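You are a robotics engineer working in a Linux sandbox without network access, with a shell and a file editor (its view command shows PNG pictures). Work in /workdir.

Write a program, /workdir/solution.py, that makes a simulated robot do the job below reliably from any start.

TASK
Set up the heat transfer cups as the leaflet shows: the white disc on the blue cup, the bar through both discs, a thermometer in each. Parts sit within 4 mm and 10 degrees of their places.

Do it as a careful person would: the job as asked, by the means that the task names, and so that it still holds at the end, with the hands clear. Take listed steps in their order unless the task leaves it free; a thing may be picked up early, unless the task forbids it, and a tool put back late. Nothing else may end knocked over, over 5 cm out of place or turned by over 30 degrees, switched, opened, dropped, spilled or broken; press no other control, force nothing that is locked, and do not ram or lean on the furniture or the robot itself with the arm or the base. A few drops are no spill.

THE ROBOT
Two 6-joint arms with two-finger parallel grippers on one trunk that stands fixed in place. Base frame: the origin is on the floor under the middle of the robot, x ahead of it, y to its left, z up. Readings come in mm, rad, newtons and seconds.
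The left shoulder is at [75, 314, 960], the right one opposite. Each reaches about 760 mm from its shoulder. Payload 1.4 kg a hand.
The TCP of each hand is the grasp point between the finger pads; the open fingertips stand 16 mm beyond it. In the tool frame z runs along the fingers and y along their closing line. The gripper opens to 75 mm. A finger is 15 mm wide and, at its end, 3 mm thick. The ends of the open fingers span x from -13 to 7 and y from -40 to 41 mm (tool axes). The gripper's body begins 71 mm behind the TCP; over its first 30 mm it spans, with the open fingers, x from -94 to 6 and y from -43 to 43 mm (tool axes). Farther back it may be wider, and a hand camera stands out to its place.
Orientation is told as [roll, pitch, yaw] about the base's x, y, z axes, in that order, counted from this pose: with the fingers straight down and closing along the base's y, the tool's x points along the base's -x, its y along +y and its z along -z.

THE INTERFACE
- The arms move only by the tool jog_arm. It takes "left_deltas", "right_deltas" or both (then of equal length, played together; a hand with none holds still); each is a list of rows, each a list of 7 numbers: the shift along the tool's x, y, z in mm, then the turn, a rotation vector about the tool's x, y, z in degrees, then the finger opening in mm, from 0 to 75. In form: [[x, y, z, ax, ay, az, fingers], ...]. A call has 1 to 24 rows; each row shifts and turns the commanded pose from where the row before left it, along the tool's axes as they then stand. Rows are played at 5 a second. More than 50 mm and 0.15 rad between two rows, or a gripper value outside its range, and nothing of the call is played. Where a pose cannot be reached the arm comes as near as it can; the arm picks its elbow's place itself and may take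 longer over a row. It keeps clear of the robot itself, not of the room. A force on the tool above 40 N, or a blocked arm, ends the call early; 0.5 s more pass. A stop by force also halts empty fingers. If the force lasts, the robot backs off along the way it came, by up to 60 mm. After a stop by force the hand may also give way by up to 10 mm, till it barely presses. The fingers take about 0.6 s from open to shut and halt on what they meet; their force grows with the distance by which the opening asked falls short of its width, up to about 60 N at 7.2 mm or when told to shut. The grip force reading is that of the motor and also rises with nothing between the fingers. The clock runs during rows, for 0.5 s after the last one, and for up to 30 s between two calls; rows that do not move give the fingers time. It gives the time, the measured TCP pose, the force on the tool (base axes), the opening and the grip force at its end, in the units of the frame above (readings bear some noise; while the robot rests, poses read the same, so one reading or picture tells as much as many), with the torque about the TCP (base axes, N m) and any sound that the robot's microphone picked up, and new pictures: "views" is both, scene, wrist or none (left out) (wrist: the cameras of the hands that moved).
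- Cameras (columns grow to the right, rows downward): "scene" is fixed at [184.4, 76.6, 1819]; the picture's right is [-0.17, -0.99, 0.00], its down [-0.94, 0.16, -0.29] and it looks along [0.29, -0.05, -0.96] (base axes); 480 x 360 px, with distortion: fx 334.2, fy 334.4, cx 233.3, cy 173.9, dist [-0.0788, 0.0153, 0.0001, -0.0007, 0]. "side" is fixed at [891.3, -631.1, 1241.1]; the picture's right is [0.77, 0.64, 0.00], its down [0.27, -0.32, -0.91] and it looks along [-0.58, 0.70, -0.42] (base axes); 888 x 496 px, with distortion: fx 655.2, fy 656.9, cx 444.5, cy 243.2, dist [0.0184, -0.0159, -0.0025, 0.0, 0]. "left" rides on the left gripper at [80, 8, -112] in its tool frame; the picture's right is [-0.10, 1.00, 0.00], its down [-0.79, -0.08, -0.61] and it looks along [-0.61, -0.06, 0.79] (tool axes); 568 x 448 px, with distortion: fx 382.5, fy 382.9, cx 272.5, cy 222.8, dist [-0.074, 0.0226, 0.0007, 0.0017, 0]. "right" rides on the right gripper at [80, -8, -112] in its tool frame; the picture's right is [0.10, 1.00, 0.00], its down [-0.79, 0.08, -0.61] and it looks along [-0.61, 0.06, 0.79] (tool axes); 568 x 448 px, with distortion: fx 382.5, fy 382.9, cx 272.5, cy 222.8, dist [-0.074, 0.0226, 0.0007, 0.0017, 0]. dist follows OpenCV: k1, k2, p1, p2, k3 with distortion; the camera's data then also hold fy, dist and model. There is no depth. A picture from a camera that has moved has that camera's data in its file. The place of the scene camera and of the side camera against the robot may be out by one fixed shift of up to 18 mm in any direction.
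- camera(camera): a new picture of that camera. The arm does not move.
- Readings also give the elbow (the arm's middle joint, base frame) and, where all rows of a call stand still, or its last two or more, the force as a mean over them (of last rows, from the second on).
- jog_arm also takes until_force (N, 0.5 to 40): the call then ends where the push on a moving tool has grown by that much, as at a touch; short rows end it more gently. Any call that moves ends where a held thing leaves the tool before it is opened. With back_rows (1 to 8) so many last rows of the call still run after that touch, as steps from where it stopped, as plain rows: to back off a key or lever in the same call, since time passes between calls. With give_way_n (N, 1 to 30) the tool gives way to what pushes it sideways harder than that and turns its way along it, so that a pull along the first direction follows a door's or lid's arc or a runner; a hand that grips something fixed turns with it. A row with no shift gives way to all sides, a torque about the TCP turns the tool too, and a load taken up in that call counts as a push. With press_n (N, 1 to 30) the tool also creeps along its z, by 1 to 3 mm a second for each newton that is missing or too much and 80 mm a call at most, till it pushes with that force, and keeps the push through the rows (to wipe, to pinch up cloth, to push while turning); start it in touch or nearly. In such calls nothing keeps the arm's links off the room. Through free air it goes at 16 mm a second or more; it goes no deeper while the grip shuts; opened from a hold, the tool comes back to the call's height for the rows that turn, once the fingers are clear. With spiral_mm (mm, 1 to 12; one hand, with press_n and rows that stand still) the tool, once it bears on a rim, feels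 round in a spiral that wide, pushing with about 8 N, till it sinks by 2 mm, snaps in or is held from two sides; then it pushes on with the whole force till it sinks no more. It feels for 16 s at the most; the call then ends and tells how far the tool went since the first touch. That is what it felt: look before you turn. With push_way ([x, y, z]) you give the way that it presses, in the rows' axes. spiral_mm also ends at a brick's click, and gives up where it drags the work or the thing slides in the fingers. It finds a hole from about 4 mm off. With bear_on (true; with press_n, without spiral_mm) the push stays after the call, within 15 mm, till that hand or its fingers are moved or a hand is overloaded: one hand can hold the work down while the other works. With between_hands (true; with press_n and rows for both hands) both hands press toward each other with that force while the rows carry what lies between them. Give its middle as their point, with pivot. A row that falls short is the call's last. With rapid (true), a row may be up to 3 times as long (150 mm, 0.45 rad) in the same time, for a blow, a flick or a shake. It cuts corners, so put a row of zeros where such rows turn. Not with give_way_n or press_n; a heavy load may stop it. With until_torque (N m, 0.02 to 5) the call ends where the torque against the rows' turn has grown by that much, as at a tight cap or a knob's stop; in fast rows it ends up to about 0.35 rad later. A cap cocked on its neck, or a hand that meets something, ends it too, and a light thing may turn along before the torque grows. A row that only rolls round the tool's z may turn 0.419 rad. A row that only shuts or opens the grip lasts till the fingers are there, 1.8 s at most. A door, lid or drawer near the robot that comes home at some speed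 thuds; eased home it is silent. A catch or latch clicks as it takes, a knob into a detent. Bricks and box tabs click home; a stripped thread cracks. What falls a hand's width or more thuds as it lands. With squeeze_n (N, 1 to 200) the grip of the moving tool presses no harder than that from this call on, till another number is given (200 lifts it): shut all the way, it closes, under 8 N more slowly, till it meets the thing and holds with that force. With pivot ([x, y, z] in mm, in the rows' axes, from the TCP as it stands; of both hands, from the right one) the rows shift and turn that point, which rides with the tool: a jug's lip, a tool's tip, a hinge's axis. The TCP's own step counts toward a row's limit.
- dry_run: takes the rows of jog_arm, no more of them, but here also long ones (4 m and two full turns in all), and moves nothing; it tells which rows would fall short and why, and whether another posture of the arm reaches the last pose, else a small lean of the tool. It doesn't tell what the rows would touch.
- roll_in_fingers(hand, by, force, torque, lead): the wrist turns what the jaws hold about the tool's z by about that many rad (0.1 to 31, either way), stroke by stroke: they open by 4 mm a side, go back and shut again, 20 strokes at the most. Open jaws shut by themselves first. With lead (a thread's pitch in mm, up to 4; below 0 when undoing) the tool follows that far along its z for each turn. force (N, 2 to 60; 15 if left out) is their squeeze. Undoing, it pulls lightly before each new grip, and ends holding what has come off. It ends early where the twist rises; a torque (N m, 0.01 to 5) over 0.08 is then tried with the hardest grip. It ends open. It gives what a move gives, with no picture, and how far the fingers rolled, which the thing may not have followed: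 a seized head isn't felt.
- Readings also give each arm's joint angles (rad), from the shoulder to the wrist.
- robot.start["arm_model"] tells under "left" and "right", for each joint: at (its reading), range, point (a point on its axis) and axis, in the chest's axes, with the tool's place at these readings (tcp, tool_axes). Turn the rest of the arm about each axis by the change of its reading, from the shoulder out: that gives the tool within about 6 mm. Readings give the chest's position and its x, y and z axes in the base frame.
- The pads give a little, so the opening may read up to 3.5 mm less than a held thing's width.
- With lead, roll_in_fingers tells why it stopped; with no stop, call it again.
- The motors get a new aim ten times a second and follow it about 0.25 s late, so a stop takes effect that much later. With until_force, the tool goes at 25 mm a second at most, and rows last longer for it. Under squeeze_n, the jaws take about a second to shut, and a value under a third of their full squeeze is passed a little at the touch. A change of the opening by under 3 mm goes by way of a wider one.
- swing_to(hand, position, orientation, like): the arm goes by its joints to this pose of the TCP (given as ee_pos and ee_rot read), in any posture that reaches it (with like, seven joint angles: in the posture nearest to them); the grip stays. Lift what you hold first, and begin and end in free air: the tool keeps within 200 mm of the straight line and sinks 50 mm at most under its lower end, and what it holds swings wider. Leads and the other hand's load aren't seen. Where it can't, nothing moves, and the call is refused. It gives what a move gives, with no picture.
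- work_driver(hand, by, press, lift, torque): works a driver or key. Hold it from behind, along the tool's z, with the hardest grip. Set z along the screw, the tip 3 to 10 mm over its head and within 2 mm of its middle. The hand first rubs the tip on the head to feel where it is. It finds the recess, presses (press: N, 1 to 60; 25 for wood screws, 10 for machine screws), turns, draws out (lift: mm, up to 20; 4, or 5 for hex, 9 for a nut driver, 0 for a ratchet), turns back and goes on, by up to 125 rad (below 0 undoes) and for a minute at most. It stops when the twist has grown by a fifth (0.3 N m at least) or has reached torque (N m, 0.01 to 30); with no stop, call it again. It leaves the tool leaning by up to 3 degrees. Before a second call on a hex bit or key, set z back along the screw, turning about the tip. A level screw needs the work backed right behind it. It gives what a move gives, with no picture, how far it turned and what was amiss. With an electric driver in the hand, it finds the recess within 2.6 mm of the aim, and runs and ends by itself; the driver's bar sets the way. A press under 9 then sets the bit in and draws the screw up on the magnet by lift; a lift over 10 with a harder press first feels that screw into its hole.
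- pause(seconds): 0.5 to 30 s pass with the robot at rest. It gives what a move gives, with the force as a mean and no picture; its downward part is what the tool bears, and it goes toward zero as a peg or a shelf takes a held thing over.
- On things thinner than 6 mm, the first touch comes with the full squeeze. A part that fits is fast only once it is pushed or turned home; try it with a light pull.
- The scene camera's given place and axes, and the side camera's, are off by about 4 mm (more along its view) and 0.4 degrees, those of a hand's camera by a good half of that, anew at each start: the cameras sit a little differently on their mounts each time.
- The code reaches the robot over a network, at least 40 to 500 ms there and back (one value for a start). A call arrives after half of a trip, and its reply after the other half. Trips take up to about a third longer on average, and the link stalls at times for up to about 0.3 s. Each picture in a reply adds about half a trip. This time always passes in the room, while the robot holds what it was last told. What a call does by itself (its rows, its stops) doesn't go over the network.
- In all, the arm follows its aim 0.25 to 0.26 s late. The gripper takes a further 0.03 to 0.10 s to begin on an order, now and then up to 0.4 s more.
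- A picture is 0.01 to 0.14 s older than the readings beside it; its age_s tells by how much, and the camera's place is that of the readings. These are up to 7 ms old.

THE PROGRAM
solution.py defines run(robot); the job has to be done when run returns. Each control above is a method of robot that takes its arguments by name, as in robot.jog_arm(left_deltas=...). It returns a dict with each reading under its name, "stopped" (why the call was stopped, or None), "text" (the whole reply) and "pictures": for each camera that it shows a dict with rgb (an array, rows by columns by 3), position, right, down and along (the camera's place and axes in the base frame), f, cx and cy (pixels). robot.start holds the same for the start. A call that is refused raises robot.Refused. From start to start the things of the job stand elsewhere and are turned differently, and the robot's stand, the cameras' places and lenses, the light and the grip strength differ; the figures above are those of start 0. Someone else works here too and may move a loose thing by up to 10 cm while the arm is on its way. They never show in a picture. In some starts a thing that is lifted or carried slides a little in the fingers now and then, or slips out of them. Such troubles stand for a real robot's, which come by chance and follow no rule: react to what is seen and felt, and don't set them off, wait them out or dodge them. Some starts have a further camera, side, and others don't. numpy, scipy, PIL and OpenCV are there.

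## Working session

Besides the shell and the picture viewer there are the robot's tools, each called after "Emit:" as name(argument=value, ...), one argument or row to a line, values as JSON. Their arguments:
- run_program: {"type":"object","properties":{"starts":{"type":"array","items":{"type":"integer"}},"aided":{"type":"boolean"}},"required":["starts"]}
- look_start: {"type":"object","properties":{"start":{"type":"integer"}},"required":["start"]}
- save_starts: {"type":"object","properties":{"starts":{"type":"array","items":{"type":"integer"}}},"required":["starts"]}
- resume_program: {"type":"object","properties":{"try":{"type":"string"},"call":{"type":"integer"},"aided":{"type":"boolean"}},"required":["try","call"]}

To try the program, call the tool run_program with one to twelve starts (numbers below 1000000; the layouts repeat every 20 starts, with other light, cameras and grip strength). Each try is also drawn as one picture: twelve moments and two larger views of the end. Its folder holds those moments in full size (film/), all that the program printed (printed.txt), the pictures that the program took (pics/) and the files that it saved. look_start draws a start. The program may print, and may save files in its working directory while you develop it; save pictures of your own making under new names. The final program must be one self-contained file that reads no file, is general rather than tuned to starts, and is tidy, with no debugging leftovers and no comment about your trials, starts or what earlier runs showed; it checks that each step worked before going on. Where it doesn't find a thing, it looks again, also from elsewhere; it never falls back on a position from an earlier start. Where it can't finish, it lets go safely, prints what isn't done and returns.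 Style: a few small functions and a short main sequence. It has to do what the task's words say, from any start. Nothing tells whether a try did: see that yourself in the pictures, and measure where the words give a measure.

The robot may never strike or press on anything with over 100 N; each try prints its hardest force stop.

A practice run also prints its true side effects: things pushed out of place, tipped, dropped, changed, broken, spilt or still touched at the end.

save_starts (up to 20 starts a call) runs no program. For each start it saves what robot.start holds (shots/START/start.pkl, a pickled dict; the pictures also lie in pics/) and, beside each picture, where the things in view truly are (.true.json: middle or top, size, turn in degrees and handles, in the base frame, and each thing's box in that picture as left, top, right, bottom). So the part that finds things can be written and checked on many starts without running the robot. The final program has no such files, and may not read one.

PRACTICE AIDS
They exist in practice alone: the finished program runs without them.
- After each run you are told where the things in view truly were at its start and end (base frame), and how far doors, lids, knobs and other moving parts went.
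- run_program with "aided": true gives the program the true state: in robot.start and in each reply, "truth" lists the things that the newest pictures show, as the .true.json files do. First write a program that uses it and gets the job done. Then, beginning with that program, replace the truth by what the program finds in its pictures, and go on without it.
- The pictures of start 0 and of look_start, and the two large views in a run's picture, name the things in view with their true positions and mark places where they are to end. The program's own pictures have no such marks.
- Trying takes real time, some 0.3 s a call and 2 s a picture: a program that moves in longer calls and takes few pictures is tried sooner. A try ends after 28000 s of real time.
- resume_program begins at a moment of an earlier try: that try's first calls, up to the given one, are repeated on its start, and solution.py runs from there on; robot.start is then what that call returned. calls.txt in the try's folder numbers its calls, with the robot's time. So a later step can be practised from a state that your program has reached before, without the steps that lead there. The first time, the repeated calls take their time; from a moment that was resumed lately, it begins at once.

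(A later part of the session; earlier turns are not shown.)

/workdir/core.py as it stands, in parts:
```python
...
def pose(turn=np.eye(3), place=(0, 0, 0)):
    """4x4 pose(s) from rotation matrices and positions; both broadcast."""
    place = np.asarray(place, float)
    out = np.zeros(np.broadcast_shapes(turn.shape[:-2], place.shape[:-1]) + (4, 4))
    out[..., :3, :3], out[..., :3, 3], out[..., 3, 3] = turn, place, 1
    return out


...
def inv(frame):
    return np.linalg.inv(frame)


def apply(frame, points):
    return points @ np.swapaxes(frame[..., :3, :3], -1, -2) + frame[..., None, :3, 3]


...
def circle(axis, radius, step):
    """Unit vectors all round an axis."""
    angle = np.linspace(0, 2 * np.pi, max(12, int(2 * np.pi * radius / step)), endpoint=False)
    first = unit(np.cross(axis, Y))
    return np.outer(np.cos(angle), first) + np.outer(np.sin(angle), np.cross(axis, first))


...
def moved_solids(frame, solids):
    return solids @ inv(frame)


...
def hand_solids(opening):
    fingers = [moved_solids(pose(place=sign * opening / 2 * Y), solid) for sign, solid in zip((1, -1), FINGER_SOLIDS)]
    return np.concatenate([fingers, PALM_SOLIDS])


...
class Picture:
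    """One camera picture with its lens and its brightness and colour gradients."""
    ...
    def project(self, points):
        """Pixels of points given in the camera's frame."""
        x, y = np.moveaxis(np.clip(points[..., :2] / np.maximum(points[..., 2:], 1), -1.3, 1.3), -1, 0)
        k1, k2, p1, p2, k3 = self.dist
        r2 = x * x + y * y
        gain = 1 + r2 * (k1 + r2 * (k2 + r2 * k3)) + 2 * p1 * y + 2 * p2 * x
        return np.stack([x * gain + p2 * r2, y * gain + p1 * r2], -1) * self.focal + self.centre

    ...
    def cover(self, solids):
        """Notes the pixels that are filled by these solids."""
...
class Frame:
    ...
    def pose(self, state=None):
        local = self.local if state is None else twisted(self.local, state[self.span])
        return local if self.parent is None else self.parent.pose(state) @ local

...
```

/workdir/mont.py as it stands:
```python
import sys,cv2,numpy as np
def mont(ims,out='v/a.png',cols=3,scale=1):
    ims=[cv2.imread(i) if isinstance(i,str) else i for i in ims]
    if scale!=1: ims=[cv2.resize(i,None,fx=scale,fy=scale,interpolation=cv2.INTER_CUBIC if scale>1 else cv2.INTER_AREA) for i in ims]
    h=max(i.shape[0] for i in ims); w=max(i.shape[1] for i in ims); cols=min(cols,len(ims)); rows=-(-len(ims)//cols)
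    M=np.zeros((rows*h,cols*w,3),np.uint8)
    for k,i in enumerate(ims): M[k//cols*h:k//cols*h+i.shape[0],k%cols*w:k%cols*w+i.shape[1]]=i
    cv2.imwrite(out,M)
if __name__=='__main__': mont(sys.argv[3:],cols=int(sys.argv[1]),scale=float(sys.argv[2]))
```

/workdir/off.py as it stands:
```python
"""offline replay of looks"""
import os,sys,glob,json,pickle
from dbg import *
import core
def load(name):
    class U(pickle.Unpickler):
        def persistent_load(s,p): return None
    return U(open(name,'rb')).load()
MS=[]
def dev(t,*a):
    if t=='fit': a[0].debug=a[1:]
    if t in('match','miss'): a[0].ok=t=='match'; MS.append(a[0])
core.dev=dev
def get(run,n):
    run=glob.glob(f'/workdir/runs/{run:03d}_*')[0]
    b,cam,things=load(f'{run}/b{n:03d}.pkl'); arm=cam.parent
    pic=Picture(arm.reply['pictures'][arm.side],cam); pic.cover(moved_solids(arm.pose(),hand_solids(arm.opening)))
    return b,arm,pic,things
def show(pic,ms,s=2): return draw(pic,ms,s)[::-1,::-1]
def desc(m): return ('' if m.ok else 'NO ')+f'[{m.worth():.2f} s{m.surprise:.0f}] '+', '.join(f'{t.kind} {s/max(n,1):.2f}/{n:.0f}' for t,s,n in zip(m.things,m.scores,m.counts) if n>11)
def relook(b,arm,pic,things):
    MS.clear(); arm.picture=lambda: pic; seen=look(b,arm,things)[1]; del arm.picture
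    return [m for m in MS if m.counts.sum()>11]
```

```bash
cd /workdir && cat runs/013_start58/log.txt | grep -v '^pic' | cut -c1-170 | head -190
```

```text
FOUND lea [771.4 -36.5] -106; hol [379.6  42.8] -109; sta [ 553.3 -144.1] -81; blo [ 538.2 -307.8] 68; blc [ 363.3 -148.6] -0; whi [526.3  35.6] 178; bli [546.6 444.1] -0
=== STEP 0 after call 13 t 60 real 30
PLAN sleeve [538.  197.8 739.9] yaw -0 left pitch 16 cost 0.0 direct
  grip c27 opening 58.9 force 27.1 point [-1.6  1.5  2.8]
   trim [2.9 0.4]
   trim [1.4]
  hover c38 xyz [ 1.7 -2.6 19.4] rot [-0.6 -0.8  2.1] sd [4.8 2.6 5.4] /10 point [-1.8 -0.3  3. ]
    lower 15.9 xyz [-0.4 -1.2 14.9] rot [-0.6 -0.1  2.2] F [-1.2  1.1  0.4]
    lower 11.4 xyz [-1.5 -0.7 12.9] rot [-0.6  0.2  2.4] F [-1.2 -0.2  0.2]
    lower 7.9 xyz [-2.5 -0.6 10.7] rot [-0.5  0.5  2.4] F [-1.1  1.1  0.7]
    lower 4.4 xyz [-1.2 -0.9  9.1] rot [-0.6  0.4  2.5] F [0.3 1.2 2.3]
    lower 0.9 xyz [ 0.6 -0.9  0.8] rot [-0.  -0.   0.2] F [-0.6 -0.3  1. ]
PLACED sleeve xyz [ 0.   0.4 -1.2] rot [-0.1  0.2  0.4] at [393.7  94.2 748.9]
   truth [([390.0, 93.0, 780.0], [750.0, 810.0], 153.0, 0), ([244.0, 250.0, 770.0], [740.0, 800.0], 71.0, 0)]
=== STEP 1 after call 47 t 148 real 84
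PLAN sleeve [247.3 250.7 740. ] yaw 0 right pitch 40 cost 0.8 direct
  grip c62 opening 58.3 force 27.4 point [-3.3  1.   3.1]
   trim [2.4 1.4 0.6]
   trim [1.1]
  hover c74 xyz [ 1.5  2.6 19.7] rot [ 0.5  1.3 -1.5] sd [3.2 6.1 3.6] /10 point [-5.6 -0.3  5.6]
    lower 16.2 xyz [-0.6  1.3 14.8] rot [-0.2  1.2 -1.4] F [-0.8 -1.1 -0.1]
    lower 11.3 xyz [-1.1  0.3 11.9] rot [-0.6  1.1 -1.4] F [-0.3 -1.4  1.2]
    lower 7.8 xyz [-0.6  0.9 11.2] rot [-0.4  1.  -1.4] F [-0.3 -1.   2.2]
    lower 4.3 xyz [0.2 2.3 9.4] rot [-0.3  1.1 -1.3] F [-0.1 -1.3  2.8]
    lower 0.8 xyz [2.  2.9 3.4] rot [ 0.7  0.4 -0.1] F [-0.1  1.   1. ]
    lower -2.7 xyz [2.  2.8 0.1] rot [0.7 0.3 0. ] F [1.  0.9 1.3]
PLACED sleeve xyz [ 1.3  0.8 -1. ] rot [ 0.6 -0.  -0.1] at [362.2 -10.2 749. ]
   truth [([390.0, 93.0, 780.0], [750.0, 810.0], 153.0, 0), ([354.0, -13.0, 780.0], [750.0, 810.0], 11.0, 0)]
=== STEP 2 after call 84 t 246 real 146
PLAN white cup [379.8 220.8 740. ] yaw -0 left pitch 16 cost 0.0 direct
  grip c97 opening 47.8 force 26.6 point [-2.8 -0.8  9.9]
   trim [1.6 0.4]
   trim [0.4]
  hover c107 xyz [ 2.2 -1.7 60.2] rot [ 0.2 -1.  -0.2] sd [4.2 2.1 5.1] /10 point [-3.2 -0.1 10.3]
    lower 56.7 xyz [ 0.7 -0.7 55.6] rot [ 0.1 -0.3 -0.1] F [-0.7  1.6  0.3]
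    lower 52.1 xyz [-1.   0.3 50.5] rot [ 0.1  0.5 -0.1] F [-1.3  0.8 -0.3]
    lower 47.0 xyz [-2.4  1.4 46.9] rot [ 0.3  1.1 -0.1] F [-1.3  1.3 -0.4]
    lower 34.9 xyz [ 0.5 -0.7 36.6] rot [ 0.1  0.1 -0. ] F [-0.9 -1.3  2.1]
    lower 22.9 xyz [ 0.1 -0.5 24.2] rot [ 0.1  0.1 -0. ] F [-0.3 -0.4  0.6]
    lower 10.9 xyz [-0.1 -0.7 12.2] rot [-0.   0.1 -0.1] F [ 0.4 -0.2  1. ]
    lower 3.0 xyz [-0.2 -0.6  4.8] rot [-0.   0.1 -0.1] F [0.2 0.  1.2]
    lower -0.5 xyz [-0.4 -0.7 -0.3] rot [-0.   0.1 -0.1] F [ 0.1 -0.7  0.6]
PLACED white cup xyz [0.  0.3 0.3] rot [ 0.3 -0.1 -0.1] at [395.1  94.9 756.1]
   truth [([389.0, 93.0, 793.0], [756.0, 831.0], -171.0, 0)]
=== STEP 3 after call 119 t 339 real 202
PLAN blue cup [ 361.8 -150.3  740. ] yaw 0 right pitch 16 cost 0.0 direct
  grip c131 opening 47.8 force 27.3 point [-3.6 -1.3 10.7]
   trim [2.1 0.8]
   trim [1.]
  hover c141 xyz [ 1.8  2.2 62.1] rot [-0.7 -1.   1.6] sd [4.4 2.1 5.4] /10 point [-4.4 -0.7 11.1]
    lower 58.6 xyz [ 1.9  2.  62. ] rot [-0.7 -1.1  1.7] F [0.1 0.9 1.2]
    lower 55.1 xyz [ 0.4  0.8 57.4] rot [-0.8 -0.4  1.7] F [-1.2 -0.7 -0.2]
    lower 51.6 xyz [-0.1  0.7 56.1] rot [-0.8 -0.2  1.7] F [0.2 0.3 0.4]
    lower 48.1 xyz [-1.3 -1.3 50.6] rot [-0.9  0.6  1.7] F [-1.3 -0.1  0.7]
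    lower 44.6 xyz [-2.8 -2.8 45.5] rot [-1.   1.4  1.7] F [-0.3  0.7  0.6]
    lower 32.6 xyz [-0.6 -0.1 30.2] rot [0.2 0.1 0.1] F [ 0.3  0.5 -0.1]
    lower 18.2 xyz [ 0.3  1.4 19.1] rot [ 0.3 -0.2  0.1] F [-0.3 -0.6  0.6]
    lower 6.2 xyz [0.1 1.9 6.9] rot [ 0.3 -0.5  0.1] F [-0.4 -0.5  1. ]
    lower 2.7 xyz [-0.   1.6  4.5] rot [ 0.2 -0.3  0.1] F [-2.  -2.   0.2]
    lower -0.8 xyz [ 0.1  1.8 -0.7] rot [ 0.3 -0.4  0.1] F [ 0.8 -0.6  1.4]
PLACED blue cup xyz [ 0.6  0.3 -1. ] rot [-0.1  0.   0.1] at [361.6  -8.9 755.1]
   truth [([354.0, -13.0, 793.0], [756.0, 831.0], 135.0, 0)]
=== STEP 4 after call 155 t 434 real 262
PLAN black disc [539.1 448.2 740. ] yaw -107 left pitch 16 cost 0.0 direct
  grip c168 opening 56.5 force 26.3 point [-2.1 -0.4 10.9]
   trim [2.2 0.7]
   trim [1.3 1.3 1. ]
   trim [0.3]
  hover c188 xyz [ 2.  -1.4 14.2] rot [ 1.5  0.  -0.1] sd [1.8 2.2 2.3] /10 point [-4.3  0.  11.3]
    lower 10.7 xyz [ 0.4 -1.   9.4] rot [0.6 0.  0.1] F [-1.7  1.6 -0.8]
    lower 5.9 xyz [-0.6 -0.5  5.5] rot [0.1 0.2 0.1] F [-0.9 -0.1  0.4]
    lower 2.0 xyz [-1.8  0.1  2.2] rot [-0.4  0.3  0. ] F [-1.4  0.7  0. ]
    lower -1.5 xyz [ 0.2  0.3 -0.1] rot [ 0.  -0.1  0.1] F [0.6 0.2 4.7]
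PLACED black disc xyz [-0.5 -0.5  0.7] rot [-0.1  0.1 -0.1] at [391.9  96.  824. ]
   truth [([389.0, 92.0, 833.0], [824.0, 843.0], -109.0, 0)]
=== STEP 5 after call 197 t 548 real 342
PLAN white disc [522.6  39.7 740.1] yaw 179 left pitch 24 cost 0.5 direct
  grip c211 opening 56.8 force 26.3 point [-4.  -0.1  8.7]
   trim [1.6 0.7]
   trim [0.8]
  hover c226 xyz [ 1.8 -0.8 12.6] rot [-0.6 -0.6  0.1] sd [2.4 2.1 2.1] /10 point [-6.2 -0.1  8.6]
    lower 9.1 xyz [ 1.  -0.1  8.9] rot [-0.  -0.9 -0. ] F [-1.8  0.9 -0.1]
    lower 5.4 xyz [0.  0.6 5.3] rot [ 0.4 -1.  -0. ] F [-1.1  1.9  0.4]
    lower 1.8 xyz [-0.9  1.4  1.8] rot [ 0.8 -1.2  0. ] F [-1.5  1.   1. ]
    lower -1.7 xyz [ 1.8 -0.4  1.2] rot [-0.   0.1  0.1] F [ 2.  -2.5 -1.1]
    lower -5.2 xyz [ 1.2 -0.6  0.1] rot [-0. -0. -0.] F [ 0.1 -0.3  7. ]
PLACED white disc xyz [ 1.4 -0.1  0.7] rot [ 0.  -0.2 -0.1] at [359.8  -9.8 823.6]
   truth [([356.0, -14.0, 833.0], [824.0, 843.0], 71.0, 0)]
=== STEP 6 after call 236 t 656 real 413
PLAN bar [ 552.  -139.1  748. ] yaw -80 right pitch 25 cost 0.7 direct
  grip c249 opening 23.8 force 26.7 point [-2.4  1.5  4.1]
   trim [4.8 1.7 0.6]
   trim [2.  1.2 1.  3.6 2.2 2.7]
   trim [3.4 2.1 1. ]
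   trim [0.9]
  hover c289 xyz [ 0.1  0.8 87. ] rot [0.3 0.3 0.3] sd [1.8 5.1 2.7] /10 point [-2.4 -0.5  3.1]
    lower 83.5 xyz [-0.1 -0.2 85.1] rot [0.2 0.  0.2] F [-1.3 -0.8 -0.6]
    lower 80.0 xyz [-0.3 -1.4 82.1] rot [ 0.1 -0.4  0.1] F [-0.4 -0.5 -0.3]
    lower 76.5 xyz [-0.7 -2.4 79.6] rot [-0.1 -0.7  0.1] F [-0.4 -0.2 -0.9]
    lower 73.0 xyz [-1.1 -2.7 75.9] rot [-0.2 -1.1  0.1] F [-0.3 -0.1  0.6]
    lower 61.0 xyz [ 0.2  1.3 63. ] rot [-0.1  0.2 -0.2] F [2.6 2.6 0.3]
    lower 49.0 xyz [-0.2  1.6 48.5] rot [-0.3  0.4 -0. ] F [-0.1  1.2  0.7]
    lower 36.5 xyz [ 0.3  2.7 39.8] rot [0.1 0.3 0.1] F [ 0.2 -0.2 -0.3]
    lower 24.5 xyz [ 1.2  1.5 27.5] rot [ 0.1  0.5 -0. ] F [-0.1  1.   0.6]
    lower 12.5 xyz [ 1.4  1.4 16.1] rot [ 0.1  0.5 -0. ] F [-0.2  1.2 -0.6]
    lower 3.0 xyz [2.1 2.1 7. ] rot [ 0.2  0.6 -0.1] F [ 0.4  0.2 -0.2]
    lower -0.5 xyz [2.3 2.5 3.8] rot [0.1 0.6 0. ] F [0.6 0.  0.7]
    lower -4.0 xyz [ 0.1  2.2 -1.5] rot [0.1 0.2 0.2] F [-0.1  0.   0.4]
PLACED bar xyz [ 0.7  2.5 -1.7] rot [-0.4  1.3  0.3] at [376.1  46.1 758.8]
   truth [([373.0, 40.0, 824.0], [760.0, 889.0], -107.0, 0)]
=== STEP 7 after call 306 t 853 real 557
PLAN thermometer [ 512.4 -292.3  747.7] yaw 68 right pitch 40 cost 0.7 direct
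  grip c320 opening 5.8 force 29.3 point [-2.1  0.2  3.5]
   trim [3.2 4.1 1.4 1.4 1.4 1. ]
   trim [1.3 2.3 2.6 2.2 1.5 0.6]
   trim [1.]
  hover c358 xyz [ 1.7  0.9 86.8] rot [0.4 1.  0.4] sd [9.6 3.6 3.9] /10 point [-2.2 -0.2  3.2]
    lower 83.3 xyz [ 1.4  0.5 85.9] rot [0.6 1.  0.5] F [-1.2 -1.5  0.3]
    lower 79.8 xyz [ 0.4 -0.8 79.7] rot [1.2 0.5 0.4] F [-2.3 -0.8 -0.7]
    lower 76.2 xyz [ 0.6 -0.8 78.7] rot [1.3 0.6 0.5] F [-0.1 -0.6  0.2]
    lower 72.7 xyz [-0.6 -2.3 73.2] rot [1.9 0.2 0.4] F [-1.3 -1.5  0.3]
    lower 60.7 xyz [ 0.7  2.4 63.7] rot [-0.1  0.  -0.1] F [1.9 2.  0.7]
    lower 48.7 xyz [ 1.7  2.6 52.7] rot [-0.2  0.2  0.1] F [3.  2.7 2.2]
    lower 36.7 xyz [ 1.8  2.7 40.9] rot [-0.1  0.1  0.1] F [1.9 2.8 0.9]
    lower 24.7 xyz [ 2.3  3.2 28.3] rot [-0.2  0.1  0. ] F [1.5 2.3 1. ]
    lower 12.7 xyz [ 2.9  3.2 17.8] rot [-0.3  0.2  0. ] F [2.3 3.  0.5]
    lower 3.0 xyz [ 3.5  3.2 10.4] rot [-0.4  0.3 -0. ] F [1.3 1.7 0. ]
  hover c372 xyz [-0.3  1.2 11. ] rot [-0.2  0.2  0. ] sd [23.  19.3  9.4] /10 point [-2.2 -0.2  3.1]
    lower 3.0 xyz [-0.1  1.5  7.6] rot [-0.1 -0.   0. ] F [-0.1 -0.2  0.7]
    lower -0.5 xyz [0.  1.8 6.3] rot [-0.2 -0.2  0.1] F [-0.6  0.   1. ]
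  hover c378 xyz [0.1 4.8 8.4] rot [-0.3 -0.   0.2] sd [ 6.7 12.6  4.7] /10 point [-2.2 -0.2  3.1]
    lower 3.0 xyz [2.5 3.2 8.4] rot [-0.3  0.2  0. ] F [1.5 2.9 0.5]
    lower -0.5 xyz [2.  3.8 2.8] rot [-0.4  0.2  0.2] F [1.6 2.9 0.2]
    lower -4.0 xyz [2.6 3.2 1.9] rot [-0.4  0.3 -0.1] F [1.8 2.5 0.7]
PLACED thermometer xyz [1.  3.2 0. ] rot [-0.3  1.3  0. ] at [397.8 108.9 759.7]
   truth [([393.0, 103.0, 860.0], [760.0, 960.0], -11.0, 2), ([565.0, -325.0, 848.0], [748.0, 948.0], -112.0, 2)]
=== STEP 8 after call 386 t 1082 real 748
PLAN thermometer [ 570.1 -315.5  748. ] yaw 68 right pitch 32 cost 0.4 direct
  grip c399 opening 5.8 force 27.9 point [-2.6 -0.3  2.7]
   trim [6.8 2.2 1.7 1.3 3.4 1.5]
   trim [3.7 3.4 1.5 5.5 1.3 1.3]
   trim [1.1]
  hover c434 xyz [ 1.9  2.1 87.1] rot [-0.   0.6  0.6] sd [4.9 3.9 3.4] /10 point [-4.1  0.1  3.6]
    lower 83.6 xyz [ 0.2  0.8 82.6] rot [0.7 0.7 0.7] F [-1.  -0.7  1.3]
    lower 79.1 xyz [-0.7 -0.2 78.8] rot [1.2 0.8 0.7] F [-0.7  0.2  0.8]
    lower 75.3 xyz [-1.8 -0.8 75.7] rot [1.7 0.9 0.8] F [-0.4  1.3  1.1]
    lower 63.3 xyz [ 0.2  1.5 65.2] rot [-0.2  0.   0.1] F [2.4 2.4 1.2]
    lower 51.3 xyz [ 0.6  1.3 53. ] rot [-0.2  0.  -0. ] F [1.9 2.4 1.2]
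    lower 39.3 xyz [ 1.3  1.9 42.4] rot [-0.3  0.   0.1] F [1.2 2.4 1.4]
    lower 27.3 xyz [ 1.3  2.3 29.1] rot [-0.3 -0.1  0.3] F [-0.9  1.1  1. ]
    lower 15.3 xyz [ 2.   2.2 18.1] rot [-0.4 -0.   0.1] F [0.5 1.6 1.1]
    lower 3.3 xyz [2.6 1.9 6.8] rot [-0.5  0.   0. ] F [-0.7  0.6  1.9]
    lower -0.2 xyz [1.8 2.6 0.9] rot [-0.3 -0.1  0. ] F [-0.2  0.6  0.6]
PLACED thermometer xyz [ 1.7  1.9 -0.1] rot [-1.5 -0.2  0.2] at [359.6 -15.1 760.1]
   truth [([393.0, 103.0, 860.0], [760.0, 960.0], -11.0, 2), ([353.0, -22.0, 860.0], [760.0, 960.0], -61.0, 2)]
```

View /workdir/runs/013_start58/film.png

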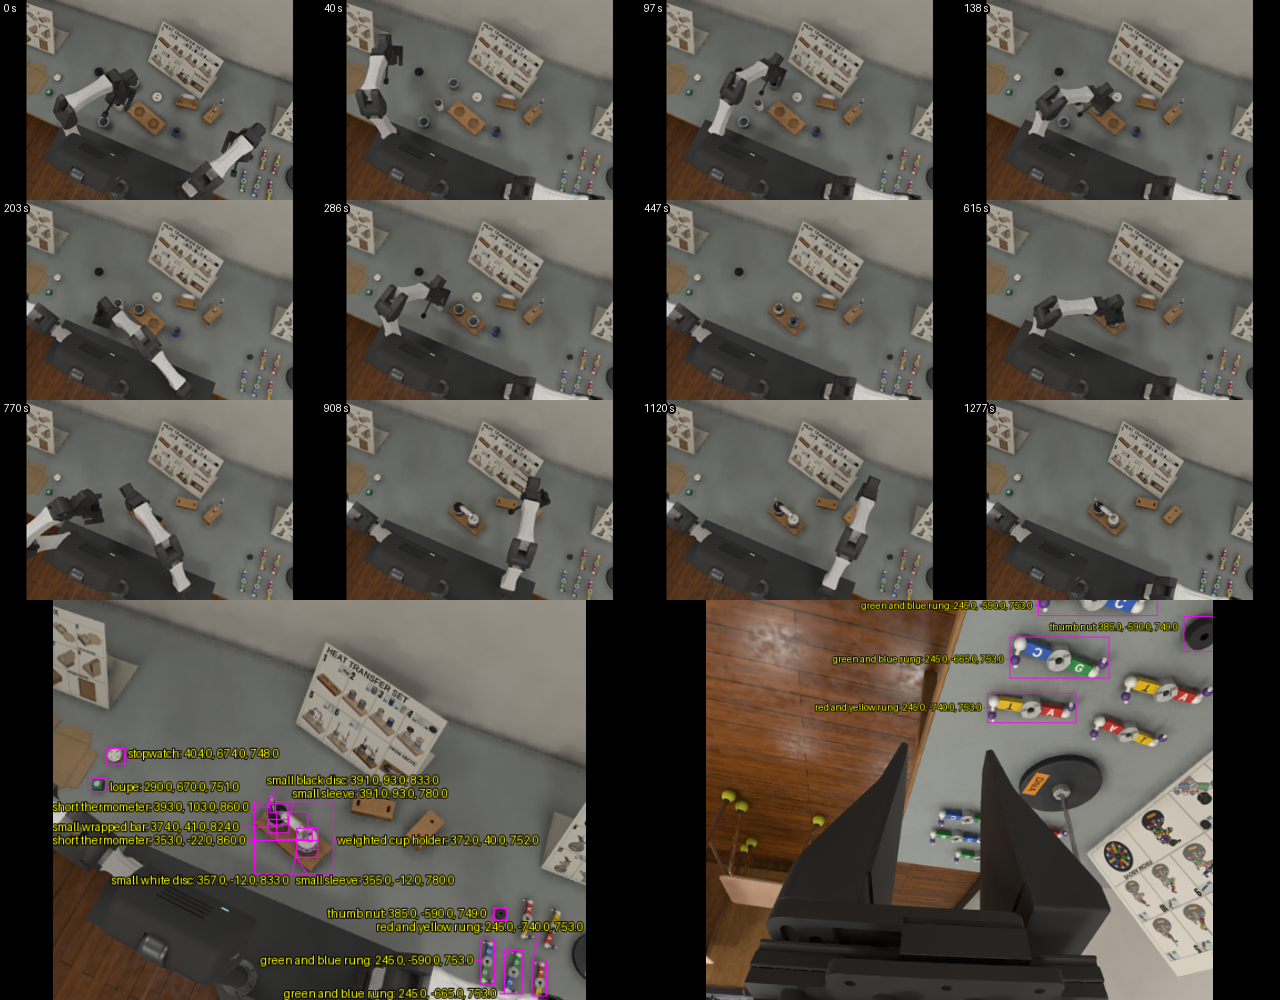

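```bash
cd /workdir && grep -v '^pic' runs/013_start23/log.txt | cut -c1-150 | awk '/STEP 6/{f=1} f||/TROUBLE|missing|TEXT|PLAN|PLACED|hover/' | head -150; grep -c missing runs/013*/log.txt
```

```text
  missing sleeve
PLAN sleeve [410.1 142.4 739.9] yaw 0 left pitch 24 cost 0.1 direct
  hover c51 xyz [ 2.2 -2.1 21.1] rot [-0.7 -0.8  1.2] sd [4.2 2.7 4.6] /10 point [-5.  -0.6  2.2]
PLACED sleeve xyz [-0.4 -0.4 -0.4] rot [-0.1 -0.2  0.1] at [462.2 -34.8 749.7]
PLAN sleeve [488.5 330.6 740. ] yaw -0 left pitch 16 cost 0.0 direct
  hover c81 xyz [ 1.5 -2.7 18.6] rot [ 0.3 -0.8 -0.4] sd [4.9 2.3 4.7] /10 point [-2.5 -0.3  3.2]
PLACED sleeve xyz [-0.2 -1.1 -0.1] rot [ 0.6  0.1 -0.1] at [368.2  27.1 749.9]
PLAN white cup [513.9 168.4 740.1] yaw 0 left pitch 24 cost 0.1 direct
  hover c111 xyz [ 0.9 -1.9 60.1] rot [-0.5 -0.5  1.6] sd [4.9 2.3 5.5] /10 point [-3.8 -0.1 10.1]
PLACED white cup xyz [ 0.6 -0.7 -0.6] rot [-0.  -0.3 -0. ] at [459.4 -33.9 755.5]
PLAN blue cup [ 427.1 -164.7  740.1] yaw 0 right pitch 16 cost 0.0 direct
  hover c149 xyz [ 1.5  1.5 59.9] rot [-0.6 -0.7  2.2] sd [4.3 2.1 4.9] /10 point [-3.7 -0.3 10. ]
PLACED blue cup xyz [ 2.4  2.1 -0.2] rot [ 0.2 -0.7  0.1] at [373.   31.1 756. ]
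PLAN black disc [605.3  -3.7 739.9] yaw 69 left pitch 40 cost 2.2 direct
TROUBLE c200 the black disc and its place cannot be seen well @ ['put_in:1480', 'line_up:1442']
TROUBLE c218 the black disc and its place cannot be seen well @ ['put_in:1480', 'line_up:1442']
TROUBLE c236 the black disc and its place cannot be seen well @ ['put_in:1480', 'line_up:1442']
  hover c262 xyz [ 1.2 -1.  13.5] rot [ 0.3  0.7 -0.3] sd [2.8 4.4 2.7] /10 point [-6.3 -0.   9.7]
PLACED black disc xyz [-1.   0.3  0.9] rot [-0.3 -0.1  0.1] at [462.9 -26.9 824.3]
PLAN white disc [ 660.5 -354.4  740. ] yaw -151 right pitch 32 cost 0.7 direct
  hover c304 xyz [ 0.8  0.9 13.1] rot [ 1.  -1.1  0.1] sd [2.4 2.2 2. ] /10 point [-8.5  0.1  9.2]
PLACED white disc xyz [-1.  -0.4  0.8] rot [0.3 0.4 0.1] at [374.2  32.3 823.9]
=== STEP 6 after call 312 t 741 real 497
PLAN bar [ 534.8 -212.1  747.8] yaw -100 right pitch 25 cost 0.8 direct
  grip c325 opening 24.6 force 26.6 point [-1.9 -0.8  3.7]
   trim [4.5 1.8 1.  2.4 1.3 0.9]
   trim [2.8 2.4 1.7 1.  1.1 0.6]
   trim [0.6]
  hover c367 xyz [ 0.9  1.1 88. ] rot [ 1.  -0.1  0.4] sd [1.8 4.7 3.5] /10 point [-1.2 -0.   2.1]
    lower 84.5 xyz [ 1.   0.8 86.5] rot [0.9 0.  0.5] F [-2.2 -0.8 -0.4]
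    lower 81.0 xyz [ 0.1  0.  81.8] rot [0.2 0.1 0.6] F [-2.4 -1.2 -1.2]
    lower 77.5 xyz [ 0.1 -0.3 80.7] rot [0.1 0.1 0.5] F [-1.1 -1.4 -1.1]
    lower 74.0 xyz [-1.  -1.3 75.9] rot [-0.5  0.2  0.5] F [-2.  -1.3  0. ]
    lower 62.0 xyz [-0.1  1.3 64.2] rot [-0.   0.   0.2] F [-0.2  0.4  0.8]
    lower 50.0 xyz [ 1.2 -0.5 52.2] rot [ 0.1  0.1 -0.1] F [0.9 0.4 0.2]
    lower 38.0 xyz [-0.4  0.8 40.5] rot [0.1 0.1 0.1] F [ 1.  -0.4  1.1]
    lower 26.0 xyz [-0.3  1.8 27.3] rot [-0.   0.   0.1] F [-0.1 -0.3 -0.1]
    lower 14.0 xyz [ 0.6  0.4 15.8] rot [ 0.1  0.  -0.2] F [0.8 0.3 1.1]
    lower 3.0 xyz [0.3 0.2 4.9] rot [ 0.3  0.1 -0.2] F [ 0.2 -0.3  0.6]
    lower -0.5 xyz [ 0.8 -0.   1.1] rot [ 0.2 -0.1 -0.2] F [0.2 0.9 0.5]
    lower -4.0 xyz [ 1.2  1.1 -0.9] rot [ 0.5 -0.  -0.1] F [-1.   0.7  0.8]
PLACED bar xyz [ 0.1  0.1 -1.5] rot [-0.6  0.6  0.2] at [418.2   4.  759.6]
   truth [([429.0, -6.0, 824.0], [760.0, 889.0], -34.0, 0)]
=== STEP 7 after call 384 t 938 real 632
PLAN thermometer [ 398.1 -365.9  748. ] yaw -72 right pitch 32 cost 0.5 direct
  grip c399 opening 6.0 force 30.1 point [-2.1 -0.7  1.7]
   trim [7.6 2.1 3.9 1.4 1.7 1.1]
   trim [2.7 4.9 1.6 0.7]
   trim [0.6]
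  hover c435 xyz [ 1.1  0.4 87.1] rot [-0.6 -0.8  0.9] sd [12.4  4.6  4.6] /10 point [-3.5 -0.1  1.7]
    lower 83.6 xyz [-0.2 -0.7 84.8] rot [-0.8 -0.4  1.1] F [0.4 0.1 1.5]
    lower 80.1 xyz [-0.9 -1.4 81.3] rot [-1.1 -0.2  1.1] F [-1.2  0.1  0.8]
    lower 76.6 xyz [-1.1 -1.8 80. ] rot [-1.2 -0.1  1.1] F [0.2 0.3 1.5]
    lower 73.1 xyz [-1.2 -2.3 75.2] rot [-1.5  0.3  1.1] F [0.2 1.3 1.5]
    lower 61.1 xyz [-0.2  0.  60.1] rot [-0.2  0.2  0.2] F [3.5 1.5 1.6]
    lower 48.1 xyz [ 0.   0.1 47.4] rot [-0.2  0.2  0.2] F [3.4 2.4 1.3]
    lower 35.4 xyz [-0.2  0.4 34.7] rot [-0.2  0.2  0.3] F [2.8 2.7 1.1]
    lower 22.7 xyz [ 0.2 -1.  22.9] rot [-0.3  0.1  0. ] F [2.6 2.  0.1]
    lower 10.7 xyz [ 0.5  0.6 14.6] rot [-0.  -0.   0.2] F [2.8 1.9 0.9]
    lower 3.0 xyz [0.3 0.4 6. ] rot [-0. -0.  0.] F [2.8 2.6 0.8]
    lower -0.5 xyz [0.6 0.6 2.7] rot [ 0.  -0.1  0.1] F [2.2 1.7 0.7]
    lower -4.0 xyz [ 0.4  1.2 -0.8] rot [ 0.2 -0.1  0.1] F [0.3 0.4 2.6]
PLACED thermometer xyz [ 1.4  0.3 -1. ] rot [ 0.2 -0.8  0.2] at [476.1 -30.4 759.4]
   truth [([482.0, -44.0, 860.0], [760.0, 960.0], -2.0, 1), ([460.0, -356.0, 848.0], [748.0, 948.0], -74.0, 2)]
=== STEP 8 after call 452 t 1118 real 767
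PLAN thermometer [ 457.9 -346.6  748.3] yaw -72 right pitch 32 cost 0.3 direct
  grip c465 opening 6.0 force 28.6 point [-2.8  0.7  2.9]
   trim [6.9 1.5 7.2 0.5]
   trim [3.4 1.1 1.7 1.4 1.1 3.1]
   trim [1.6 1. ]
   trim [1.2]
  hover c504 xyz [ 0.2  1.9 86.1] rot [-0.1  0.2  0. ] sd [4.4 4.8 3.4] /10 point [-5.7  0.1  6. ]
    lower 82.6 xyz [-0.2 -0.5 78.7] rot [-0.6  1.1  0.2] F [-1.4 -0.7  0. ]
    lower 75.2 xyz [-1.4 -2.2 71.9] rot [-1.   1.9  0.2] F [-1.  -1.1  0.7]
    lower 59.9 xyz [ 0.9 -0.  61. ] rot [-0.2 -0.1 -0. ] F [1.8 3.3 0.8]
    lower 47.9 xyz [ 0.3 -0.4 48.4] rot [-0.2 -0.1 -0. ] F [2.9 2.4 1.6]
    lower 35.9 xyz [ 0.8  0.4 36.4] rot [-0.1 -0.1 -0.1] F [1.6 2.6 1.7]
    lower 23.9 xyz [ 1.1  0.8 25.8] rot [-0.1 -0.2  0.1] F [1.8 2.5 0.8]
    lower 11.9 xyz [ 0.8  0.6 11.8] rot [-0.1 -0.1  0.1] F [0.6 1.2 1. ]
    lower 2.9 xyz [0.1 0.  4. ] rot [-0.1 -0.1  0.1] F [0.  1.2 0.6]
    lower -0.6 xyz [-0.1 -0.4  0.7] rot [-0.1  0.   0. ] F [-0.4  0.1  1.2]
PLACED thermometer xyz [-1.  -1.8 -0.2] rot [-0.7  0.6 -0. ] at [364.4  36.1 760.5]
   truth [([480.0, -42.0, 860.0], [759.0, 960.0], -2.0, 2), ([371.0, 28.0, 860.0], [760.0, 960.0], 28.0, 1)]
runs/013_start23/log.txt:1
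runs/013_start58/log.txt:0
```

```bash
cd /workdir && awk '/STEP 4/{f=1} /STEP 5/{f=0} f' runs/013_start23/log.txt | cut -c1-230 | head -40; awk '/STEP 0/{f=1} /PLAN/{f=0} f' runs/013_start23/log.txt | cut -c1-200
```

```text
=== STEP 4 after call 162 t 404 real 247
pic  slot black disc 66 0.99/0.64
pic 34 c164 t410 right [0.82 s7] hol 0.88/63,sle 0.80/107,sle 0.57/16,whc 0.95/152 | [0.54 s1] bli 0.63/97 | [0.81 s1] bli 0.94/97
PLAN black disc [605.3  -3.7 739.9] yaw 69 left pitch 40 cost 2.2 direct
pic  slot black disc 0 0.96/0.66
pic 35 c171 t438 left [0.69 s1] bli 0.75/168 | [0.69 s0] bli 0.75/168
pic  slot black disc 0 0.95/0.69
pic 36 c173 t441 left [0.68 s0] bli 0.74/171 | [0.69 s0] bli 0.75/171
  grip c181 opening 56.6 force 26.3 point [-4.5  0.3 10.6]
pic 37 c183 t460 left [0.62 s3] bli 0.73/100
pic 38 c186 t469 left [0.62 s4] hol 0.84/68,blc 0.82/69,sle 0.75/149,whc 0.40/162 | NO[0.27 s0] sle 0.56/14 | [0.61 s0] bli 0.70/100
pic 39 c189 t476 left [0.72 s6] hol 0.78/93,blc 0.82/61,sle 0.76/160,sle 0.63/37 | NO[0.30 s0] whc 0.34/129 | [0.60 s0] bli 0.69/100
pic 40 c192 t488 right [0.78 s6] hol 0.90/224,sle 0.64/77,sle 0.79/76 | NO[0.28 s2] blc 0.50/20 | NO[0.32 s1] whc 0.41/58 | [0.34 s2] bli 0.53/28
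pic 41 c194 t492 right [0.79 s4] hol 0.90/226,blc 0.58/26,sle 0.72/76,sle 0.80/75 | NO[0.29 s1] whc 0.36/62 | NO[0.31 s1] bli 0.48/28
pic 42 c196 t495 right [0.81 s2] hol 0.90/226,sle 0.76/77,sle 0.81/75 | NO[0.26 s1] blc 0.47/19 | NO[0.31 s0] whc 0.38/61 | NO[0.28 s3] bli 0.45/28
pic 43 c198 t500 right [0.79 s3] hol 0.90/229,blc 0.56/27,sle 0.73/81,sle 0.80/75 | NO[0.32 s1] whc 0.39/64 | NO[0.31 s4] bli 0.49/29
pic 44 c200 t504 right [0.76 s15] hol 0.90/229,blc 0.57/24,sle 0.68/79,sle 0.82/75 | NO[0.31 s0] whc 0.38/63 | NO[0.23 s3] bli 0.38/27
TROUBLE c200 the black disc and its place cannot be seen well @ ['put_in:1480', 'line_up:1442']
pic 45 c203 t508 left [0.72 s4] hol 0.81/86,blc 0.78/64,sle 0.75/159,sle 0.58/34 | NO[0.27 s1] whc 0.30/135 | [0.61 s0] bli 0.70/100
pic 46 c205 t513 left [0.68 s11] hol 0.94/41,blc 0.86/52,sle 0.77/138,whc 0.59/168 | [0.60 s0] bli 0.70/100
pic 47 c208 t519 left [0.71 s4] hol 0.80/87,blc 0.79/65,sle 0.75/159,sle 0.56/33 | NO[0.27 s1] whc 0.31/132 | [0.60 s0] bli 0.69/100
pic 48 c210 t524 right [0.77 s4] hol 0.90/229,blc 0.55/36,sle 0.70/79,sle 0.79/75 | NO[0.30 s1] whc 0.37/68 | NO[0.30 s0] bli 0.46/28
pic 49 c212 t528 right [0.78 s3] hol 0.90/227,blc 0.55/36,sle 0.72/79,sle 0.79/75 | NO[0.30 s1] whc 0.37/68 | NO[0.31 s1] bli 0.48/28
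pic 50 c214 t531 right [0.76 s15] hol 0.91/225,blc 0.57/34,sle 0.72/79,sle 0.78/75 | NO[0.30 s1] whc 0.37/66 | NO[0.29 s1] bli 0.45/28
pic 51 c216 t534 right [0.79 s3] hol 0.90/226,blc 0.56/33,sle 0.74/78,sle 0.79/75 | NO[0.32 s1] whc 0.39/66 | NO[0.31 s1] bli 0.48/28
pic 52 c218 t538 right [0.78 s8] hol 0.90/226,blc 0.56/34,sle 0.73/78,sle 0.78/75 | NO[0.31 s1] whc 0.38/66 | NO[0.32 s2] bli 0.49/28
TROUBLE c218 the black disc and its place cannot be seen well @ ['put_in:1480', 'line_up:1442']
pic 53 c221 t541 left [0.73 s3] hol 0.80/87,blc 0.82/67,sle 0.75/157,sle 0.61/32 | NO[0.25 s1] whc 0.28/132 | [0.61 s0] bli 0.70/100
pic 54 c223 t546 left [0.68 s9] hol 0.93/45,blc 0.83/54,sle 0.79/137,whc 0.59/167 | [0.60 s0] bli 0.69/100
pic 55 c226 t552 left [0.70 s3] hol 0.77/96,blc 0.79/67,sle 0.72/157,sle 0.59/36 | NO[0.25 s1] whc 0.29/126 | [0.59 s0] bli 0.68/100
pic 56 c228 t557 right [0.78 s3] hol 0.90/227,blc 0.56/31,sle 0.71/79,sle 0.78/75 | NO[0.33 s0] whc 0.41/58 | NO[0.32 s0] bli 0.49/28
pic 57 c230 t560 right [0.77 s5] hol 0.90/227,blc 0.55/32,sle 0.70/79,sle 0.77/75 | NO[0.32 s0] whc 0.41/58 | NO[0.31 s1] bli 0.49/28
pic 58 c232 t564 right [0.79 s3] hol 0.90/227,blc 0.58/30,sle 0.73/79,sle 0.78/75 | NO[0.33 s0] whc 0.41/59 | NO[0.31 s2] bli 0.49/28
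pic 59 c234 t568 right [0.78 s2] hol 0.90/227,blc 0.59/31,sle 0.68/79,sle 0.79/75 | NO[0.34 s1] whc 0.43/60 | NO[0.29 s2] bli 0.46/28
pic 60 c236 t572 right [0.79 s2] hol 0.90/227,blc 0.53/31,sle 0.73/79,sle 0.81/75 | NO[0.33 s1] whc 0.42/59 | NO[0.32 s5] bli 0.52/28
TROUBLE c236 the black disc and its place cannot be seen well @ ['put_in:1480', 'line_up:1442']
pic 61 c239 t575 left [0.71 s3] hol 0.79/89,blc 0.79/68,sle 0.75/159,sle 0.57/34 | NO[0.30 s1] whc 0.33/130 | [0.60 s0] bli 0.69/102
pic 62 c241 t580 left [0.71 s5] hol 0.95/42,blc 0.85/52,sle 0.80/137,whc 0.62/167 | [0.60 s0] bli 0.69/101
pic 63 c244 t586 left [0.72 s3] hol 0.80/81,blc 0.81/69,sle 0.75/156,sle 0.54/29 | NO[0.27 s1] whc 0.30/137 | [0.61 s0] bli 0.70/101
pic 64 c246 t591 right [0.72 s4] hol 0.90/227,blc 0.53/43,sle 0.71/79,sle 0.77/75,whc 0.45/79 | NO[0.33 s0] bli 0.51/28
=== STEP 0 after call 15 t 59 real 28
  missing sleeve
pic 4 c21 t83 left NO[0.07 s4] sle 0.10/210 | [0.74 s3] sle 0.85/110 | [0.76 s13] whc 0.90/133
pic 5 c24 t93 scene [0.59 s0] sle 0.81/40
pic 6 c27 t104 left [0.84 s1] hol 0.90/254 | [0.73 s1] sle 0.78/210 | [0.82 s3] whc 0.90/186
```

```bash
cd /workdir && python mont.py 2 0.6 runs/013_start23/o038.jpg runs/013_start23/o039.jpg runs/013_start23/o041.jpg runs/013_start23/o046.jpg
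```

```text
(no output)
```

View /workdir/v/a.png

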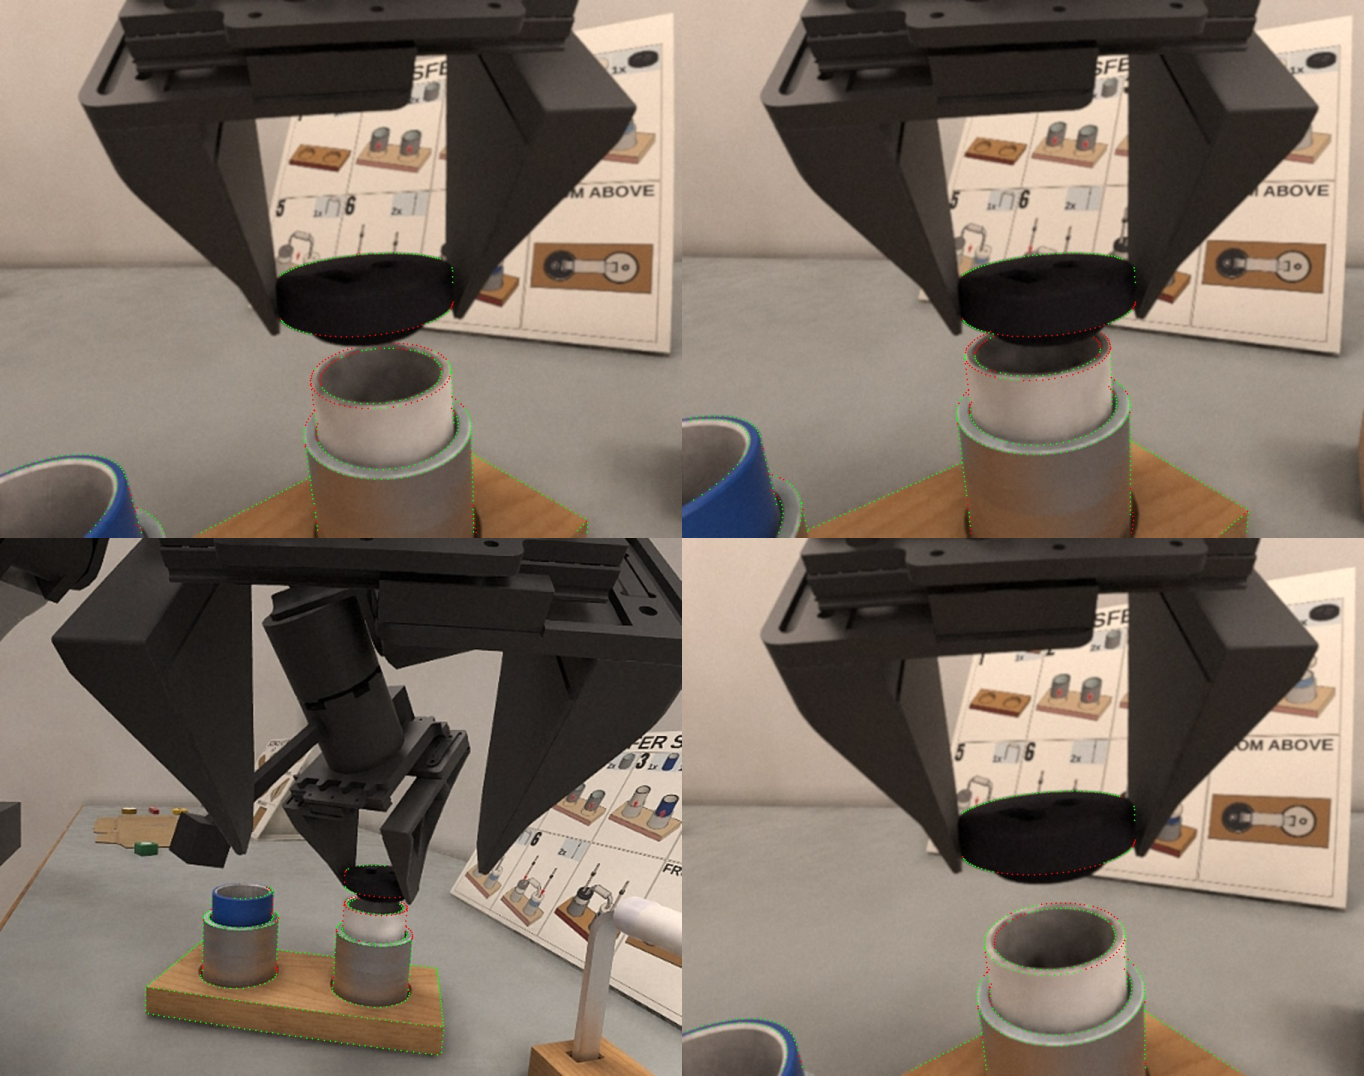

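```bash
cd /workdir && export OMP_NUM_THREADS=1 OPENBLAS_NUM_THREADS=1 && cat > /tmp/p.py <<'EOF'
import sys; sys.path.insert(0,'/workdir')
from off import *
import off
def get2(run,n):
    b,cam,things=load(f'/workdir/runs/{run}/b{n:03d}.pkl'); arm=cam.parent
    pic=Picture(arm.reply['pictures'][arm.side],cam); pic.cover(moved_solids(arm.pose(),hand_solids(arm.opening)))
    return b,arm,pic,things
ims=[]
for n in (37,46):
    b,arm,pic,things=get2('013_start23',n)
    relook(b,arm,pic,things); d=arm.load; R=inv(pic.camera.pose())@d.pose(); eye=inv(R)[:3,3]
    s=5; im=cv2.resize((255*(pic.rgb[...,::-1]/255)**.5).astype(np.uint8),None,fx=s,fy=s,interpolation=cv2.INTER_CUBIC)
    for r,z,c in ((20,0,(0,255,0)),(28.9,7.85,(0,0,255)),(28.9,19,(255,0,0))):
        P=pic.project(apply(R,r*circle(Z,r,3)+z*Z))
        for p in P: cv2.circle(im,tuple(np.round((p+.5)*s-.5).astype(int)),1,c,-1)
    c=(pic.project(R[None,:3,3])[0]*s).astype(int); ims.append(im[c[1]-150:c[1]+450,c[0]-450:c[0]+450][::-1,::-1])
mont(ims,cols=1)
EOF
python /tmp/p.py
```

```text
(no output)
```

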